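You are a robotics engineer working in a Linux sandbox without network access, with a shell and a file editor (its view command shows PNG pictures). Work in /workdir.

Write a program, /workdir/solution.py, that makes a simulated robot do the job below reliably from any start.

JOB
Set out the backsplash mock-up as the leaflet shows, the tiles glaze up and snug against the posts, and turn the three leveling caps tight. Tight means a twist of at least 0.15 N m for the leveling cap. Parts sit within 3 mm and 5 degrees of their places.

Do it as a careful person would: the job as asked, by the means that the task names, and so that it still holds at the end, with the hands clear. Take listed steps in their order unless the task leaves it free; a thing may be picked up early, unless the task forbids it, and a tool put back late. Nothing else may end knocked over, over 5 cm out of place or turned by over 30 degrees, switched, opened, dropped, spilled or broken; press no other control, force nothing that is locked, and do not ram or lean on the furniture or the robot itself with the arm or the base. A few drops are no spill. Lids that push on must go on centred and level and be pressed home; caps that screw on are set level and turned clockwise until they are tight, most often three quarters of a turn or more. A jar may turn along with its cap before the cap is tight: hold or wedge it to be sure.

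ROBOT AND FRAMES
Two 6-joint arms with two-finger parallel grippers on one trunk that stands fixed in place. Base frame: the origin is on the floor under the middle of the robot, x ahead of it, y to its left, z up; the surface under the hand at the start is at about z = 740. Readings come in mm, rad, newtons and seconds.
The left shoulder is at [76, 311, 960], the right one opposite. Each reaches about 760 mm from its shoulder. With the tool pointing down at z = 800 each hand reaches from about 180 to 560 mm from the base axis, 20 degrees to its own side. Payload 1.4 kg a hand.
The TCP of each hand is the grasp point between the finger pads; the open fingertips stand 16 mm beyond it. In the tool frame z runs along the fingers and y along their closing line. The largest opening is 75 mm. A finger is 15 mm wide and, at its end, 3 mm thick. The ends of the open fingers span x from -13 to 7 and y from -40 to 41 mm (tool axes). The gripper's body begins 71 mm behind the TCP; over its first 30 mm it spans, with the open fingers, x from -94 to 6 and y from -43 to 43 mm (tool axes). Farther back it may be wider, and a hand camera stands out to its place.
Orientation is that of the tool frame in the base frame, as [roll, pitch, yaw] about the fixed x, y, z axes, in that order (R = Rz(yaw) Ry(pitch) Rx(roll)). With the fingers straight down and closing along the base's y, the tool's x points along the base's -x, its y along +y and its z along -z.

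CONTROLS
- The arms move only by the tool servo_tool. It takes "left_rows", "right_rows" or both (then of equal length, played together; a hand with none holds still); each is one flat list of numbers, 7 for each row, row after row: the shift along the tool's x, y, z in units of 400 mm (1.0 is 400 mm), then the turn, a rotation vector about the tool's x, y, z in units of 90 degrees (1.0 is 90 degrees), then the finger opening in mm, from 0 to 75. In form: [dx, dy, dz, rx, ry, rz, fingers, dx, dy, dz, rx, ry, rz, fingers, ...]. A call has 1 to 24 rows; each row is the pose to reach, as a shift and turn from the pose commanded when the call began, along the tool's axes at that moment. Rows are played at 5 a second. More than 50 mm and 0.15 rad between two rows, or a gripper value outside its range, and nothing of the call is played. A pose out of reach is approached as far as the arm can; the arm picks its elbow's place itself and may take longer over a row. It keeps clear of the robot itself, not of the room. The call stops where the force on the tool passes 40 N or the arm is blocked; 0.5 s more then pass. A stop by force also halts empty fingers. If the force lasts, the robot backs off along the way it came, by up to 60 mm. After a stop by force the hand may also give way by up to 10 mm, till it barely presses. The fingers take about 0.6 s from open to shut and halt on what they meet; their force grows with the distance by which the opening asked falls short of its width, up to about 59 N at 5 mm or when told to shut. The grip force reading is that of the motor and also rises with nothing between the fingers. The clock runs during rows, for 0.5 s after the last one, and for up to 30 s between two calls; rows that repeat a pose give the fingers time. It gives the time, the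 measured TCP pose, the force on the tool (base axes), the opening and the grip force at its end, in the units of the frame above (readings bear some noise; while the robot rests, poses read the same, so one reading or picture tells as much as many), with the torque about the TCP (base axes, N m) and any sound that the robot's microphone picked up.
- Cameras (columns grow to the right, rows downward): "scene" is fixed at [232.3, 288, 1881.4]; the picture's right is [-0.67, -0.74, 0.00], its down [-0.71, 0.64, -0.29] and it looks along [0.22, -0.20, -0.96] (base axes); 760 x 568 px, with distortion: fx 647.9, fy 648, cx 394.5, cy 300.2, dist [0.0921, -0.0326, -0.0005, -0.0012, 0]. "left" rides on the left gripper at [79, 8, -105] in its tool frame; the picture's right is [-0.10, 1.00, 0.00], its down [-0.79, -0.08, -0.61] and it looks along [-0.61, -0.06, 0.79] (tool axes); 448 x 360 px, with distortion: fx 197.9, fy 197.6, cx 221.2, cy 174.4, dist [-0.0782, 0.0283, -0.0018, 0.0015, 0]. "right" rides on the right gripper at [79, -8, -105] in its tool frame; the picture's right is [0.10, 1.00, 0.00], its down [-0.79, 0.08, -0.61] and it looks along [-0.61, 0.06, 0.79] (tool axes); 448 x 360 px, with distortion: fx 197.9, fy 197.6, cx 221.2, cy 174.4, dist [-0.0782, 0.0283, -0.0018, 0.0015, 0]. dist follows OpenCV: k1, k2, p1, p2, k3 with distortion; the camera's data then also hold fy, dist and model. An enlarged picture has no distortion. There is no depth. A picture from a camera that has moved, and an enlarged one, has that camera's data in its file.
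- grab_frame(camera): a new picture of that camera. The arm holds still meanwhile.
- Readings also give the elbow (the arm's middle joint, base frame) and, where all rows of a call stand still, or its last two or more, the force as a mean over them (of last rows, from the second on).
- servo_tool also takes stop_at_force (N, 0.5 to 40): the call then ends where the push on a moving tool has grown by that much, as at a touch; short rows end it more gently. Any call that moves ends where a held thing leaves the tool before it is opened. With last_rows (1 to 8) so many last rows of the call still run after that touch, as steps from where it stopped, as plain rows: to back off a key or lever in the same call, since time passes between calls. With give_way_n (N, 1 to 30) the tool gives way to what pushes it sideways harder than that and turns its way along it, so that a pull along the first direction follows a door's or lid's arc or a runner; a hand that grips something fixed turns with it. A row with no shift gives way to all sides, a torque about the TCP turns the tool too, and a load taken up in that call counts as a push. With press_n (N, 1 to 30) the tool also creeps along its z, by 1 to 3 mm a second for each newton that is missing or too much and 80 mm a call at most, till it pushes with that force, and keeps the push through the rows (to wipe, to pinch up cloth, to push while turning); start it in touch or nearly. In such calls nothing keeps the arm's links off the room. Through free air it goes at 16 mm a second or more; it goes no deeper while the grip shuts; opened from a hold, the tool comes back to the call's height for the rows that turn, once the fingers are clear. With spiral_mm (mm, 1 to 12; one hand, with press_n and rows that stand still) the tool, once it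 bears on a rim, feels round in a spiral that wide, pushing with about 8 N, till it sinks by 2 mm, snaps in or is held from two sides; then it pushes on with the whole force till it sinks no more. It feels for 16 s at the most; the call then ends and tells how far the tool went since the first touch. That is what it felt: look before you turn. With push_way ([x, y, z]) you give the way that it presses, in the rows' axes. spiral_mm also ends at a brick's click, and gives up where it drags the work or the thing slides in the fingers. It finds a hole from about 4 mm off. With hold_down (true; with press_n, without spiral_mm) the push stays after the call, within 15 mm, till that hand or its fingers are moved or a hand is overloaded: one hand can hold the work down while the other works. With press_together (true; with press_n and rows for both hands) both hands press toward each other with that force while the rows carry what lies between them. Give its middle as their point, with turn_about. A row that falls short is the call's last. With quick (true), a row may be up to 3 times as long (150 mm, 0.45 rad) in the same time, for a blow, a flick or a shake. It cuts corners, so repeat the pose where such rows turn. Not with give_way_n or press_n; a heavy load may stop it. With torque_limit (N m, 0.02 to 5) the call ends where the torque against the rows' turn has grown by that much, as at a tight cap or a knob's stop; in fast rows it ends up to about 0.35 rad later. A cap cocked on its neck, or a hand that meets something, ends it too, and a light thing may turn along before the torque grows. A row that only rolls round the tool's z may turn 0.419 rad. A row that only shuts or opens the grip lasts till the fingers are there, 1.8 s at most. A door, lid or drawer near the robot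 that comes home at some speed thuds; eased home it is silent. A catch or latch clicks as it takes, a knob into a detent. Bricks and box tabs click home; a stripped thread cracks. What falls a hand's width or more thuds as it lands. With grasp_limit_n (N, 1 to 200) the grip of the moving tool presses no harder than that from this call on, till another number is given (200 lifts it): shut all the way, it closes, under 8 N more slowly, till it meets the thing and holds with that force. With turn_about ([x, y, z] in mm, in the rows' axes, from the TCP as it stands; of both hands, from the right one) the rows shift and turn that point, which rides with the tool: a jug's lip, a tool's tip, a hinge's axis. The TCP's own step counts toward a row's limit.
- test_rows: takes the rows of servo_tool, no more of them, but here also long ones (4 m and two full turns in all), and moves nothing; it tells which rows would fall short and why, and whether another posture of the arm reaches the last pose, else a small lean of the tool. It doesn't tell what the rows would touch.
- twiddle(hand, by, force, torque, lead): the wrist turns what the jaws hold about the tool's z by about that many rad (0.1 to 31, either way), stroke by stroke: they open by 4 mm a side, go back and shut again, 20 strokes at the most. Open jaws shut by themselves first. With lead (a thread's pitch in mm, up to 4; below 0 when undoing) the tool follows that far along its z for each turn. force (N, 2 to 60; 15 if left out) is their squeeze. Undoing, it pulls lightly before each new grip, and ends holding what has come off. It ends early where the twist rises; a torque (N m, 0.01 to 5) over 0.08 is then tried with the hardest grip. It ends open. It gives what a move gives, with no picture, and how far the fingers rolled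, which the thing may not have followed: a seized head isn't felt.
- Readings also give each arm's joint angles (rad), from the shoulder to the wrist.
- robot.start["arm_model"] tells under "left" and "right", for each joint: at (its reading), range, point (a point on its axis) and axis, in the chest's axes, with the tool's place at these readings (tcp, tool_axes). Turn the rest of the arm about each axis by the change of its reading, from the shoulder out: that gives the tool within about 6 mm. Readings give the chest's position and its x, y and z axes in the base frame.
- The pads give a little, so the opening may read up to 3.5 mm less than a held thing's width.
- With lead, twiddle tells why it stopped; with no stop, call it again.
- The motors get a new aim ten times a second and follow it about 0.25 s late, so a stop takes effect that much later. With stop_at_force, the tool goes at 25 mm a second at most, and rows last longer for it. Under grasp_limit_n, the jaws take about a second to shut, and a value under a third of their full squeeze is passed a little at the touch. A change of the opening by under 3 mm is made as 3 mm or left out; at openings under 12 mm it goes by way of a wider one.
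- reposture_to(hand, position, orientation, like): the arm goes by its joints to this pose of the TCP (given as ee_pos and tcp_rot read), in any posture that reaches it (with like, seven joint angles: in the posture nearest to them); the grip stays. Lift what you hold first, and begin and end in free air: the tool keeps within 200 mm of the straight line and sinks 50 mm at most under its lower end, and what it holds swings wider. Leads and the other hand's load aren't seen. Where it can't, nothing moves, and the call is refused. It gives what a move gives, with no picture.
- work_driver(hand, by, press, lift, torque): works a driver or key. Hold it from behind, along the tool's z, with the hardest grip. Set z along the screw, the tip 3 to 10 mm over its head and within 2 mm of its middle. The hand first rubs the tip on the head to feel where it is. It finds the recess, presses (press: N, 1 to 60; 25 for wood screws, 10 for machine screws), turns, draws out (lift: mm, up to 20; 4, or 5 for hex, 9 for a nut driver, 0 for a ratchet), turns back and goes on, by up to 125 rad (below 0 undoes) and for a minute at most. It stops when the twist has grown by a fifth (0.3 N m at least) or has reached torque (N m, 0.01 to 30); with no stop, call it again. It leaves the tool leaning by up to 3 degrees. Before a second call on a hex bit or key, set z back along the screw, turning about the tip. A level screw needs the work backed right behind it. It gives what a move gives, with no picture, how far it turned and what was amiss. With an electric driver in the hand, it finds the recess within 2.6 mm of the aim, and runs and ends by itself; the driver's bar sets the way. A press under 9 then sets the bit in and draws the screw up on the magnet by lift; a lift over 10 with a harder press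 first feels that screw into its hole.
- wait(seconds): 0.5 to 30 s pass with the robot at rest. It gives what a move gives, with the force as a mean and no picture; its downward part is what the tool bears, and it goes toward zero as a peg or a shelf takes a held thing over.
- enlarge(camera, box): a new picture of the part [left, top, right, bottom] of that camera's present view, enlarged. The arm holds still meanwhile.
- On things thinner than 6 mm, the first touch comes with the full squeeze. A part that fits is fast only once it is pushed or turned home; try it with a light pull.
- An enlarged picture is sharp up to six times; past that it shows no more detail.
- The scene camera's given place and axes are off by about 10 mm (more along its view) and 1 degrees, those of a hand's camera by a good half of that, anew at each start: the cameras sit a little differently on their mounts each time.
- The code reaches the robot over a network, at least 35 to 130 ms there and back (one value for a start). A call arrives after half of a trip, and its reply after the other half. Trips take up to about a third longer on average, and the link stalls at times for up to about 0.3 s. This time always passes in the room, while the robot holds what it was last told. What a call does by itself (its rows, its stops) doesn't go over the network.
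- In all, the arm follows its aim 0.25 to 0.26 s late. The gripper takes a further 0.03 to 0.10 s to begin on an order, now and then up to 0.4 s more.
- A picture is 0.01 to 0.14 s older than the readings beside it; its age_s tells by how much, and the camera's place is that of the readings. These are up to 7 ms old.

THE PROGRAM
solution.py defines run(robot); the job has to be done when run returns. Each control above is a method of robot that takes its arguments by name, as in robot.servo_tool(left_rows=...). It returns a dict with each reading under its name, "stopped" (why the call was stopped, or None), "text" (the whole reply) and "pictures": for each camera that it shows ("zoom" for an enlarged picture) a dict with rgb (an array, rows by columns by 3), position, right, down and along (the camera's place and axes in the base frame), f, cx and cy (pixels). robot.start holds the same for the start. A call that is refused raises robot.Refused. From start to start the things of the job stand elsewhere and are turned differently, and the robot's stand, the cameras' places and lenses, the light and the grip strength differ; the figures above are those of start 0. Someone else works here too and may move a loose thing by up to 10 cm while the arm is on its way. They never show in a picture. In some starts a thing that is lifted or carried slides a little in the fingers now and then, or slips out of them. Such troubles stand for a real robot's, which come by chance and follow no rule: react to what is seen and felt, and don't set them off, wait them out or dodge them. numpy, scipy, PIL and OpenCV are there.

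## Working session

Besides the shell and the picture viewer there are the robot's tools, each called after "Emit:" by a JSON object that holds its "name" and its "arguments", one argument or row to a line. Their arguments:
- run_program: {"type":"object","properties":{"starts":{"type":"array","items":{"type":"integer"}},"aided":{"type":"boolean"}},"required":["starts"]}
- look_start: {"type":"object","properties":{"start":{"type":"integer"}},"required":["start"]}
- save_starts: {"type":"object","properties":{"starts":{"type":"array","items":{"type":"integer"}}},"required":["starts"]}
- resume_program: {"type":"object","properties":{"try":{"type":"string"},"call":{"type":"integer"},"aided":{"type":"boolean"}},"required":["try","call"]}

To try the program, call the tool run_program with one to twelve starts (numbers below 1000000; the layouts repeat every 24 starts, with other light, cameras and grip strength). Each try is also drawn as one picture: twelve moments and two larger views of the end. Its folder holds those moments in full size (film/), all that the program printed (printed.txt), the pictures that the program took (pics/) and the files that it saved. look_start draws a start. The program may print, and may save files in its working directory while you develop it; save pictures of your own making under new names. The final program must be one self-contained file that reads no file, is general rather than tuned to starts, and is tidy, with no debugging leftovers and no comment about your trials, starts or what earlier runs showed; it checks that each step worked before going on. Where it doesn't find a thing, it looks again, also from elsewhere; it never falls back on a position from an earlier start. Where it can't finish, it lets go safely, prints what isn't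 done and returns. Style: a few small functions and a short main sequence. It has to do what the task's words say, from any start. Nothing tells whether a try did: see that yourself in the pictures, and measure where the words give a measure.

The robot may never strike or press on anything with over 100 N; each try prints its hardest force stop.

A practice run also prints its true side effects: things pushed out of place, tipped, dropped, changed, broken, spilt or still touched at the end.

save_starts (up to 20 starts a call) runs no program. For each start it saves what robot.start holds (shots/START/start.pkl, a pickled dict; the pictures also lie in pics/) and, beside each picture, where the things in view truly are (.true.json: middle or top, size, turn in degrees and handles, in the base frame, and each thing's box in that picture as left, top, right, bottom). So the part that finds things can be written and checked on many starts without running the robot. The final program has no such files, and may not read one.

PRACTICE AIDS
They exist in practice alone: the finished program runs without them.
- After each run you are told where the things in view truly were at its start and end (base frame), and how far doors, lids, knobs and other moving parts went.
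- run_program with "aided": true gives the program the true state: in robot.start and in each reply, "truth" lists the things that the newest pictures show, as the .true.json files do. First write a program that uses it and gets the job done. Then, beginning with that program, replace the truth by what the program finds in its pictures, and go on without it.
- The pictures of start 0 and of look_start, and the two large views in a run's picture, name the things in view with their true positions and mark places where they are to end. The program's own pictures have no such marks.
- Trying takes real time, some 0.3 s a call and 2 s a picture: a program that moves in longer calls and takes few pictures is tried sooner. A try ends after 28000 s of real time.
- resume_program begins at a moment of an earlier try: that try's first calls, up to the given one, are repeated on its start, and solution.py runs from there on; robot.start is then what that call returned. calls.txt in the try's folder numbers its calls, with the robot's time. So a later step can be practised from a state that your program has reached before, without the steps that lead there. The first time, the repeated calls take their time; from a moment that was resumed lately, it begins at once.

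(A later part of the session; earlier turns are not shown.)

```bash
cd /workdir/dev; cat src/40_vision.py src/42_map.py src/44_calib.py src/50_bench.py
```

```text
# ---------------------------------------------------------------- pictures and edge fitting

PICTURE = np.array([448, 360])


class View:
    """A picture from a hand camera, enlarged round a point if one is given."""

    def __init__(self, arm, point=None, zoom=1.0):
        self.arm, self.q, self.sense, self.width = arm, arm.q, arm.sense, arm.width
        half = PICTURE / zoom / 2
        middle = half
        if point is not None:
            x, y, z = carry(inv(self.pose), [point])[0]
            camera = arm.robot.start['pictures'][arm.side]
            middle = np.array([camera['cx'], camera['cy']]) + camera['f'] * np.array([x, y]) / max(z, 1)
        middle = np.clip(middle, half, PICTURE - half)
        crop = np.append(middle - half, middle + half).round().astype(int).tolist()
        picture = arm.robot.enlarge(camera=arm.side, box=crop)['pictures']['zoom']
        self.rgb = picture['rgb'].astype(np.float32)
        self.f, self.centre = picture['f'], np.array([picture['cx'], picture['cy']])

    @property
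    def tool(self):
        return self.arm.true_pose(self.q, self.sense)

    @property
    def pose(self):
        return self.tool @ self.arm.camera

    def pixels(self, points):
        """Where points given in the camera's frame show."""
        return self.centre + self.f * points[..., :2] / np.maximum(points[..., 2:], 1)

    def shows(self, points, others=(), margin=2.0, hidden_by=1.0):
        """Which points given in the camera's frame are in the picture with nothing in front."""
        pixels = self.pixels(points)
        seen = np.all((pixels > 3) & (pixels < PICTURE - 4), 1) & (points[:, 2] > 20)
        starts = points * (1 - 4 / norm(points, axis=1, keepdims=True))
        screens = [(self.arm.camera, finger_solids(self.width) + HAND_BODY, margin)]
        screens += [(inv(thing.pose) @ self.pose, thing.solids, hidden_by) for thing in others]
        for camera, solids, grown in screens:
            for solid in solids:
                seen[seen] = ~solid.hides(carry(camera, starts[seen]), camera[:3, 3], grown)
        return seen


def sample_lines(ends, spacing):
    """Points along lines, the direction at each, and the number of its line."""
    way = ends[:, 1] - ends[:, 0]
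    counts = np.ceil(norm(way, axis=1) / spacing).astype(int)
    line = np.repeat(np.arange(len(ends)), counts)
    share = np.concatenate([(np.arange(count) + 0.5) / count for count in counts])
    return ends[line, 0] + share[:, None] * way[line], way[line] / norm(way[line], axis=1, keepdims=True), line


def outline(solids, eye, spacing):
    """Points on the silhouette of solids, with directions that have the inside on their left."""
    found = []
    for solid in solids:
        facing = ((eye - solid.edges[:, :1]) * solid.edges[:, 2:]).sum(2) > 0
        rim = solid.edges[facing[:, 0] != facing[:, 1]]
        points, ways, _ = sample_lines(rim[:, :2], spacing)
        ways *= np.sign((np.cross(ways, points - eye) * (solid.corners.mean(0) - points)).sum(1))[:, None]
        free = np.ones(len(points), bool)
        for other in solids:
            if other is not solid:
                free &= ~other.hides(2 * points - eye, eye, 0.2)
        found.append(np.hstack([points, ways])[free])
    return np.hsplit(np.vstack(found), 2)


def trace_edges(view, image, points, ways, radius, thin):
    """Looks across each expected edge, or thin dark line, for the real one."""
    pixels = view.pixels(points)
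    along = view.pixels(points + 0.2 * ways) - pixels
    along /= norm(along, axis=1, keepdims=True) + 1e-9
    inward = np.column_stack([along[:, 1], -along[:, 0]])
    step = max(0.25, radius / 16)
    offsets = np.arange(-radius - 12 * step, radius + 12.5 * step, step)
    profile = 0
    for aside in (-1.5, 0, 1.5):
        spots = ((pixels + aside * along)[:, None] + offsets[:, None] * inward[:, None]).astype(np.float32)
        profile = profile + cv2.remap(image, spots, None, cv2.INTER_CUBIC, borderMode=cv2.BORDER_REPLICATE) / 3
    response = np.where(thin[:, None], 40 * gaussian_filter1d(profile, 3.5, order=2), 10 * gaussian_filter1d(profile, 3.5, order=1))
    peak = (response * np.exp(-0.5 * (offsets / radius) ** 2))[:, 12:-12].argmax(1) + 12
    rows = np.arange(len(peak))
    for _ in range(3):
        peak += np.sign(response[rows, peak + 1] - response[rows, peak - 1]).astype(int) * (
            np.maximum(response[rows, peak + 1], response[rows, peak - 1]) > response[rows, peak])
    before, strength, after = (response[rows, peak + k] for k in (-1, 0, 1))
    bend = np.minimum(before - 2 * strength + after, -1e-9)
    found = offsets[peak] + step * np.clip((before - after) / (2 * bend), -1, 1)
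    return pixels + found[:, None] * inward, inward, strength


def pixel_rates(view, points, normals, pivot):
    """How fast points move along image normals when they shift and turn with `pivot`."""
    pull = np.column_stack([normals, -(normals * points[:, :2]).sum(1) / points[:, 2]]) * view.f / points[:, 2:]
    return np.hstack([pull @ pivot[:3, :3], np.cross(points - pivot[:3, 3], pull) @ pivot[:3, :3]])


FOCUS = shift(z=130)


class Fit:
    """The pose in which a shape's outline matches a picture best.

    `spread` tells how far the guess may be off, as shifts and turns in the frame `pivot`.
    """

    def __init__(self, view, kind, guess, spread, pivot=None, others=(), search=6.0):
        self.view = view
        power, tint, solids = LOOKS[kind]
        image = (((view.rgb + 10) / 120) ** power - 1) @ np.float32(tint) / power
        camera = view.pose
        pivot = inv(camera) @ (flat(guess, guess[2, 3]) if pivot is None else pivot)
        lever = inv(pivot) @ inv(camera) @ guess
        step, self.seen, self.score = np.zeros(6), pivot @ lever, 0.0
        scale = view.f / max(abs(self.seen[2, 3] if kind != 'board' else norm(inv(self.seen)[2, 3]) * 1.2), 60)
        finest = max(1.5, 0.7 * scale)
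        radii = [r for r in search * scale * 0.6 ** np.arange(8) if r > finest] + [finest, finest]
        for radius in radii:
            points, ways = outline(solids, inv(self.seen)[:3, 3], max(0.7, 3.5 / scale))
            thin = np.zeros(len(points), bool)
            if kind == 'board' and radius < 7 * scale:
                marks = sample_lines(PRINTED_LINES, 3.5 / scale)
                points, ways = np.vstack([points, marks[0]]), np.vstack([ways, marks[1]])
                thin = np.append(thin, np.ones(len(marks[0]), bool))
            keep = view.shows(carry(self.seen, points), others, 2.0 + 0.3 * radius / scale, 3.0 if kind == 'board' else 0.3)
            if keep.sum() < 12:
                return
            points, ways, thin = points[keep], ways[keep], thin[keep]
            goals, normals, strength = trace_edges(view, image, carry(self.seen, points), ways @ self.seen[:3, :3].T, radius, thin)
            trust = np.clip(strength / np.where(thin, 0.04, 0.12), 0, 1) ** 2 * np.where(thin | (kind != 'board'), 1, 0.3)
            for k in range(6):
                placed = carry(self.seen, points)
                miss = ((goals - view.pixels(placed)) * normals).sum(1)
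                sigma = max(0.3 * finest, 0.5 * radius * 0.75 ** k)
                weight = trust / (1 + (miss / sigma) ** 2 / 2) ** 2 / sigma ** 2 / 4
                rates = pixel_rates(view, placed, normals, pivot @ shift(*step[:3]))
                stiffness = np.diag(1 / np.square(spread))
                step += np.linalg.solve(rates.T * weight @ rates + stiffness, rates.T @ (weight * miss) - stiffness @ step)
                self.seen = pivot @ to_pose(step) @ lever
        rates = pixel_rates(view, placed, normals, FOCUS)
        self.information = rates.T * weight @ rates
        self.hits = (np.abs(miss) < finest) & (strength > np.where(thin, 0.015, 0.05))
        side = np.round(np.arctan2(ways[:, 1], ways[:, 0]) / (90 * DEG)) % 4 + 4 * thin
        merit = self.hits * (1 - 0.3 * np.abs(miss) / finest)
        self.score = float(np.mean([merit[side == k].mean() for k in range(8) if (side == k).sum() > 4] or 0))
        self.points, self.goals, self.miss, self.strength, self.thin = points, goals, miss, strength, thin

    @property
    def pose(self):
        return self.view.pose @ self.seen


def best_fit(view, kind, guesses, *args, enough=0.88, **options):
    """Tries the guesses in turn until one gives a clear match."""
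    fits = []
    for guess in guesses:
        fits.append(Fit(view, kind, guess, *args, **options))
        if fits[-1].score > enough:
            break
    return max(fits, key=lambda fit: fit.score)


def around(pose, pitch, rings):
    """Guesses on a level grid round a pose, the nearest first."""
    x, y = grid(*[pitch * np.arange(-rings, rings + 1)] * 2)
    order = np.argsort(np.hypot(x, y))
    return shift(x[order], y[order]) @ pose


def face(x, y, z):
    return box((-x, x), (-y, y), (z - 0.05, z))


# How each thing stands out: a power and a mix of red, green and blue that is high inside, and its outline.
LOOKS = {
    'board': (2.0, (0, 0.25, 0.5), [face(184.7, 79.7, 0)]),
    'teal tile': (1.5, (-0.7, 0.7, 0.7), [face(49.8, 24.8, 9.9)]),
    'cream tile': (3.0, (0.25, 0.25, 0), [face(49.8, 24.8, 9.9)]),
    'half tile': (3.0, (0.25, 0.25, 0), [face(23.8, 24.8, 9.9)]),
    'trim': (3.0, (0, 0.25, 0.25), [face(173.9, 6.87, 11)]),
    'spacer': (1.0, (0, 1, -1), SHAPES['spacer']),
    'cap': (1.0, (1, -1, 0), SHAPES['cap']),
}


# ---------------------------------------------------------------- a map of the table

CELL = 2.0
MAP = np.stack(np.meshgrid(np.arange(150, 850, CELL), np.arange(-780, 780, CELL), TABLE + 11, indexing='ij'), -1)[:, :, 0]
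TABLE_COLOUR = np.array([0.24, 0.21, 4.38])


def colours(view):
    """Redness, yellowness and brightness against the brown of the table, and where the hand leaves them in view."""
    red, green, blue = np.log(view.rgb + 8).transpose(2, 0, 1)
    image = np.dstack([red - green, green - blue, green])
    brown = np.all(np.abs(image - TABLE_COLOUR) < (0.1, 0.11, 0.55), 2)
    image -= np.median(image[brown], 0) if brown.mean() > 0.05 else TABLE_COLOUR
    rows, columns = grid(np.arange(1.5, PICTURE[1], 4), np.arange(1.5, PICTURE[0], 4))
    rays = np.column_stack([(np.column_stack([columns, rows]) - view.centre) / view.f, np.ones(len(rows))])
    free = cv2.resize(np.uint8(view.shows(400 * rays, margin=6)).reshape(PICTURE[::-1] // 4), red.shape[::-1])
    return np.dstack([image * free[..., None], free]).astype(np.float32)


def mosaic(views):
    """The colours of the table top from above, blended so that near and steep views count most."""
    total = np.zeros(MAP.shape[:2] + (4,))
    for view in views:
        camera = view.pose
        points = carry(inv(camera), MAP)
        steepness = (camera[2, 3] - TABLE) / norm(points, axis=2)
        weight = steepness ** 8 * (points[..., 2] > 30) * (steepness > 0.4)
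        total += weight[..., None] * cv2.remap(colours(view), view.pixels(points).astype(np.float32), None, cv2.INTER_LINEAR)
    return total[..., :3] / np.where(total[..., 3:] > 0, total[..., 3:], np.nan)


def patches(mask, finest):
    """The outlines, in the table's frame, of the patches of a mask that are at least so many cells wide."""
    mask = cv2.morphologyEx(np.uint8(mask), cv2.MORPH_OPEN, np.ones((finest, finest)))
    contours = cv2.findContours(mask, cv2.RETR_EXTERNAL, cv2.CHAIN_APPROX_NONE)[0]
    return [np.float32(MAP[contour[:, 0, 1], contour[:, 0, 0], :2]) for contour in contours]


def prism(outline, low, high):
    corners = cv2.approxPolyDP(cv2.convexHull(outline), 5, True)[:, 0]
    return Solid([(x, y, z) for x, y in corners for z in (low, high)])


def read_map(views):
    """The table top, and the things on it whose colour and size show in the views."""
    red, yellow, bright = mosaic(views).transpose(2, 0, 1)
    brown = (np.abs(red) < 0.11) & (np.abs(yellow) < 0.16) & (bright < 0.4)
    pale = (red + yellow < -0.22) & (red > -0.3)
    top = prism(max(patches(brown, 15), key=cv2.contourArea), 0, 2000)
    things = [Thing('leaflet', np.eye(4), [prism(patch, TABLE, TABLE + 300)])
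              for patch in patches((red + yellow < -0.2) | (red + yellow > 0.25), 11)
              if patch[:, 0].max() > 800 and patch[:, 0].min() > 600 and np.ptp(patch[:, 1]) > 150]
    for kind, mask, lengths, widths in (
            ('board', pale & (bright > 0.2), (310, 430), (125, 210)),
            ('teal tile', (red < -0.3) & (yellow < -0.1), (82, 125), (38, 72)),
            ('cream tile', pale & (bright > 0.66), (84, 116), (38, 64)),
            ('half tile', pale & (bright > 0.66), (39, 62), (37, 60)),
            ('trim', (red + yellow < -0.25) & (bright > 0.66), (310, 375), (6, 28)),
            ('spacer', (yellow - red > 0.3) & (yellow > 0.1) & (bright > 0.2), (14, 50), (11, 36)),
            ('cap', (red > 0.12) & (red + yellow > 0.25), (28, 85), (24, 55)),
            ('block', (yellow - red > 0.08) & (red > -0.16) & (yellow < 0.22) & (bright > 0.35), (60, 120), (28, 70))):
        mask = cv2.morphologyEx(np.uint8(mask), cv2.MORPH_CLOSE, np.ones((5, 5) if kind == 'block' else (1, 1)))
        for patch in patches(mask, 21 if kind == 'board' else 3):
            middle, size, angle = cv2.minAreaRect(patch)
            pose = shift(*middle, BOARD_TOP if kind == 'board' else TABLE) @ turn(Z, (angle + 90 * (size[1] > size[0])) * DEG)
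            sized = lengths[0] < max(size) + CELL < lengths[1] and widths[0] < min(size) + CELL < widths[1]
            if (sized and cv2.contourArea(patch) > 0.55 * size[0] * size[1] and top.depth(pose[:3, 3]) > 10
                    and all(thing.solids[0].depth(pose[:3, 3] + (0, 0, 9)) < 0 for thing in things if thing.kind == 'leaflet')):
                things.append(Thing(kind, pose))
    return top, things


# ---------------------------------------------------------------- calibration

def misfits(arm, fits, board, changes):
    """The weighted misfit of an arm's sightings of the board, for each change of its errors and of the board's place."""
    q, sense, seen, information = (np.array(column) for column in zip(*[
        (fit.view.q, fit.view.sense, fit.seen, fit.information) for fit in fits]))
    doubt = inv(information + 1e-4 * np.eye(6)) + np.diag(np.square([0.4, 0.4, 0.4, 0.003, 0.003, 0.003]))
    errors = arm.errors + changes[:, None, :-3]
    boards = board @ shift(changes[:, -3], changes[:, -2]) @ turn(Z, changes[:, -1])
    cameras = arm.true_pose(q, sense, errors) @ arm.lens @ to_pose(errors[..., MOUNT])
    off = to_step(inv(cameras @ FOCUS) @ boards[:, None] @ inv(seen) @ FOCUS)
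    return np.einsum('nji,pnj->npi', np.linalg.cholesky(inv(doubt)), off)


def calibrate(arms, fits, board):
    """Improves the errors of both arms and the pose of the board so that all sightings agree."""
    count = len(USUAL_ERRORS)
    changes = np.vstack([np.zeros(count + 3), 1e-5 * np.eye(count + 3)])
    stiffness = np.concatenate([ERROR_SPREAD, ERROR_SPREAD, np.full(3, 100)]) ** -2.0
    for _ in range(3):
        normal = np.diag(stiffness)
        push = stiffness * np.concatenate([USUAL_ERRORS - arm.errors for arm in arms] + [np.zeros(3)])
        for number, arm in enumerate(arms):
            own = [fit for fit in fits if fit.view.arm is arm]
            free = np.append(np.arange(count) + number * count, 2 * count + np.arange(3))
            for miss, *changed in misfits(arm, own, board.pose, changes) if own else []:
                rates = (np.array(changed) - miss) / 1e-5
                weight = 1 / (1 + miss @ miss / 25)
                normal[np.ix_(free, free)] += weight * rates @ rates.T
                push[free] -= weight * rates @ miss
        change = np.linalg.solve(normal, push)
        for number, arm in enumerate(arms):
            arm.errors = arm.errors + change[number * count:(number + 1) * count]
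        board.pose = board.pose @ shift(*change[-3:-1]) @ turn(Z, change[-1])


# ---------------------------------------------------------------- the bench

SWEET_RAY = np.array([0, -0.34, 0.94])
GOOD = 0.78
VIEWPOINTS = [(0, 0), (10, 50), (10, -50)]

# Views of the board for the calibration: lean, roll, spin, distance, and a shift along the board.
CALIBRATION_VIEWS = [(5, 0, 0, 260, 0), (35, 0, 0, 230, 50), (-10, 0, 0, 190, -50), (30, 0, 60, 220, 0),
                     (0, 0, 95, 190, 50), (10, -25, 80, 200, -50), (15, -25, 0, 210, 0), (15, 25, 0, 210, 50),
                     (10, 25, -80, 200, -50), (0, 0, -95, 190, 0), (30, 0, -60, 220, 50)]


def outer_points(arm):
    """Points of the hand and of what it holds, in the tool frame."""
    return np.vstack([hand_points(arm.opening)] + ([carry(arm.grasp, arm.held.points)] if arm.held else []))


class Bench:
    """The arms and what is known of the table."""

    def __init__(self, robot):
        self.arms = [Arm(robot, 'left'), Arm(robot, 'right')]
        self.top, self.board, self.things, self.surveys = None, None, [], 0

    def all_but(self, *things):
        return [thing for thing in self.things if thing not in things]

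    def nearest_arm(self, point):
        return min(self.arms, key=lambda arm: norm(point[:2] - arm.base[:2, 3]))

    def headroom(self, points):
        """How far each set of points lies above the height at which it can pass over everything."""
        floor = np.full(points.shape[:-1], TABLE + (48 if self.board else 85))
        if self.board:
            over = np.all(np.abs(carry(inv(self.board.pose), points)[..., :2]) < (225, 120), -1)
            floor[over] = BOARD_TOP + (58 if any(thing.slot for thing in self.things if thing.kind == 'cap') else 48)
        return (points[..., 2] - floor).min(-1)

    def travel(self, arm, q, opening=None):
        """Rises clear of everything, swings over and comes down at the joint position q."""
        for other in self.arms:
            if other is not arm and np.abs(other.q - other.parked).max() > 0.1 and q is not arm.parked:
                self.travel(other, other.parked)
        points = outer_points(arm)
        poses = arm.true_pose(np.linspace(arm.q, q, 24))
        placed = carry(poses, points)
        limit = min([thing.corners[:, 0].min() - 25 for thing in self.things if thing.kind == 'leaflet'], default=700)
        over = shift(-np.maximum(placed[..., 0].max(1) - max(limit, placed[[0, -1], :, 0].max()), 0)) @ poses
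        rise = maximum_filter1d(np.maximum(-self.headroom(carry(over, points)), 0), 5)
        over = shift(z=rise) @ over
        over = shift(maximum_filter1d(np.maximum(-body_gap(over), 0), 3)) @ over
        path = arm.joints(np.vstack([straight(poses[0], over[0]), over, straight(over[-1], poses[-1])]))
        if not arm.follow(np.clip(path, LOWEST, HIGHEST), opening):
            raise Trouble('the %s arm was stopped on its way' % arm.side)

    def face(self, arm, point, lean=0, roll=0, spin=0, distance=200):
        """Brings the camera to look at a point, leaning out farther if it must; tells whether it could."""
        away = np.asarray(point) - arm.base[:3, 3]
        tools = (turn(Z, np.arctan2(away[1], away[0])) @ turn(Y, -np.arange(lean, 62, 4) * DEG)
                 @ turn(X, roll * DEG) @ turn(Z, spin * DEG) @ DOWN)
        tools[:, :3, 3] = point - carry(tools @ arm.camera, [SWEET_RAY * distance])[:, 0]
        q, placed = arm.joints(tools), carry(tools, outer_points(arm))
        fine = (slack(q) > 0) & (q[:, 2] > STIFF_ELBOW) & (self.headroom(placed) > -8) & (body_gap(tools) > 8)
        fine &= Relief(self.all_but(arm.held)).clearance(placed, 20) > 0
        if fine.any():
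            self.travel(arm, q[fine.argmax()], None if arm.held else 75)
        return fine.any()

    def survey(self, sideways=1):
        """Pictures of the whole table."""
        views = []
        for arm in self.arms:
            for azimuth in np.array([42, 21, 0, -21, -42]) * DEG * arm.outward:
                point = carry(flat(arm.base, TABLE) @ turn(Z, azimuth), [(440, 0, 0)])[0]
                if self.face(arm, point, 0, 15 * arm.outward * sideways, -90 * arm.outward * sideways, 330):
                    views.append(View(arm))
        return views

    def take_stock(self):
        """Finds the board, calibrates the arms on it, and finds the parts."""
        views = []
        for sideways in (1, -1, 0):
            views += self.survey(sideways)
            self.top, self.things = read_map(views)
            self.board = next((thing for thing in self.things if thing.kind == 'board'), None)
            if self.board:
                break
        else:
            raise Trouble('the board was not found')
        fits = []
        for arm in self.arms[::-1]:
            for lean, roll, spin, distance, aside in CALIBRATION_VIEWS:
                along = np.clip(carry(inv(self.board.pose), [arm.base[:3, 3]])[0, 0], -60, 60) + aside
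                if self.face(arm, carry(self.board.pose, [(along, 0, 0)])[0], lean, roll, spin, distance):
                    views.append(View(arm))
                    fit = self.find_board(views[-1], either_way=not fits)
                    if fit.score > GOOD:
                        self.board.pose = self.board.pose if fits else flat(fit.pose, BOARD_TOP)
                        fits.append(fit)
                        calibrate(self.arms, fits, self.board)
            if sum(fit.view.arm is arm for fit in fits) < 4:
                raise Trouble('the %s camera could not measure the board' % arm.side)
        self.top, things = read_map(views)
        self.things = [self.board] + [thing for thing in things if thing.kind != 'board']

    def look_again(self):
        """Surveys the table anew, from another side, and adds the parts that are not accounted for."""
        self.surveys += 1
        for found in read_map(self.survey((1, -1, 0)[self.surveys % 3]))[1]:
            on_board = self.board.solids[0].depth(carry(inv(self.board.pose), [found.place])[0] * (1, 1, 0) - UP) > 0
            if found.kind in GRIPS and all(norm((found.place - thing.place)[:2]) > (40 if on_board else 20)
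                                           for thing in self.things if thing.kind == found.kind):
                found.pose[2, 3] = BOARD_TOP if on_board else TABLE
                self.things.append(found)

    def examine(self, thing):
        """Measures a thing that lies about, from several sides if need be; forgets it if it is not there."""
        arm = self.nearest_arm(thing.place)
        for lean, spin in VIEWPOINTS:
            if self.face(arm, thing.place, lean, 0, spin, 250 if thing.kind == 'trim' else 190) and self.measure(arm, thing, afresh=True):
                return True
        self.things.remove(thing)
        return False

    def loose(self, kind):
        """The measured parts of a kind that are not yet in place."""
        for _ in range(4):
            things = [thing for thing in self.things if thing.kind == kind and not thing.slot]
            if all([thing.measured or self.examine(thing) for thing in things]) and things:
                return things
            self.look_again()
        things = [thing for thing in self.things if thing.kind == kind and thing.measured and not thing.slot]
        if not things:
            raise Trouble('no %s was found' % kind)
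        return things

    def find_board(self, view, either_way=False):
        return max((best_fit(view, 'board', around(self.board.pose @ turn(Z, angle), 20, 2), [20, 20, 15, 0.06, 0.06, 0.06],
                             pivot=view.tool, search=15) for angle in (0, np.pi)[:1 + either_way]), key=lambda fit: fit.score)

    def measure_board(self, view, spread=2.0):
        """Updates the board, and with it all that lies on it, from a picture; tells whether that worked."""
        screens = [thing for thing in self.things if thing.slot or thing is view.arm.held]
        for scale in (1, 4):
            fit = Fit(view, 'board', self.board.pose, scale * spread * np.array([1, 1, 1, 0.003, 0.003, 0.004]),
                      pivot=flat(view.tool, BOARD_TOP), others=screens, search=4 * scale)
            if fit.score > GOOD:
                for thing in screens:
                    if thing.slot:
                        thing.pose = fit.pose @ inv(self.board.pose) @ thing.pose
                self.board.pose = fit.pose
                return True
        return False

    def close_up(self, arm, thing):
        middle = carry(thing.pose, [thing.corners.mean(0)])[0]
        distance = norm(middle - (arm.pose @ arm.camera)[:3, 3])
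        return View(arm, middle, np.clip(0.85 * distance / (norm(np.ptp(thing.corners, axis=0)) / 2 + 22), 1, 4))

    def measure(self, arm, thing, afresh=False):
        """Updates a thing that lies about from a close picture; tells whether it was there."""
        view = self.close_up(arm, thing)
        guesses = resting_poses(thing) if afresh else [thing.pose]
        spread = [8, 8, 2.0, 0.015, 0.015, 0.25 if afresh else 0.1]
        fit = best_fit(view, thing.kind, guesses, spread, others=self.all_but(thing), search=10 if afresh else 7, enough=2)
        if fit.score > GOOD:
            thing.pose, thing.measured = fit.pose, True
        return fit.score > GOOD

    def measure_held(self, arm, view=None):
        """Updates how the held thing sits in the fingers; tells whether it showed there."""
        arm.held.pose = arm.pose @ arm.grasp
        view = view or self.close_up(arm, arm.held)
        for scale in (1, 3):
            fit = Fit(view, arm.held.kind, arm.held.pose, scale * np.array([2, 1, 1.5, 0.01, 0.03, 0.01]),
                      pivot=view.tool @ shift(z=10), search=4 * scale)
            if fit.score > GOOD:
                arm.held.pose, arm.grasp = fit.pose, arm.camera @ fit.seen
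                return True
        return False


ON_ITS_SIDE = shift(0, 0, 9.0) @ turn(X, 106 * DEG) @ shift(z=-12.5)


def resting_poses(thing):
    """The ways in which a thing may lie that look alike on the map."""
    level = flat(thing.pose, thing.place[2])
    if thing.kind == 'spacer':
        level = flat(thing.pose @ shift(z=12.5), TABLE)
        return [*(level @ turn(Z, np.arange(6) * 30 * DEG)), *(level @ turn(Z, np.arange(12) * 30 * DEG) @ ON_ITS_SIDE)]
    return level @ turn(Z, np.array([0, 90] if thing.kind == 'half tile' else [0]) * DEG)
```

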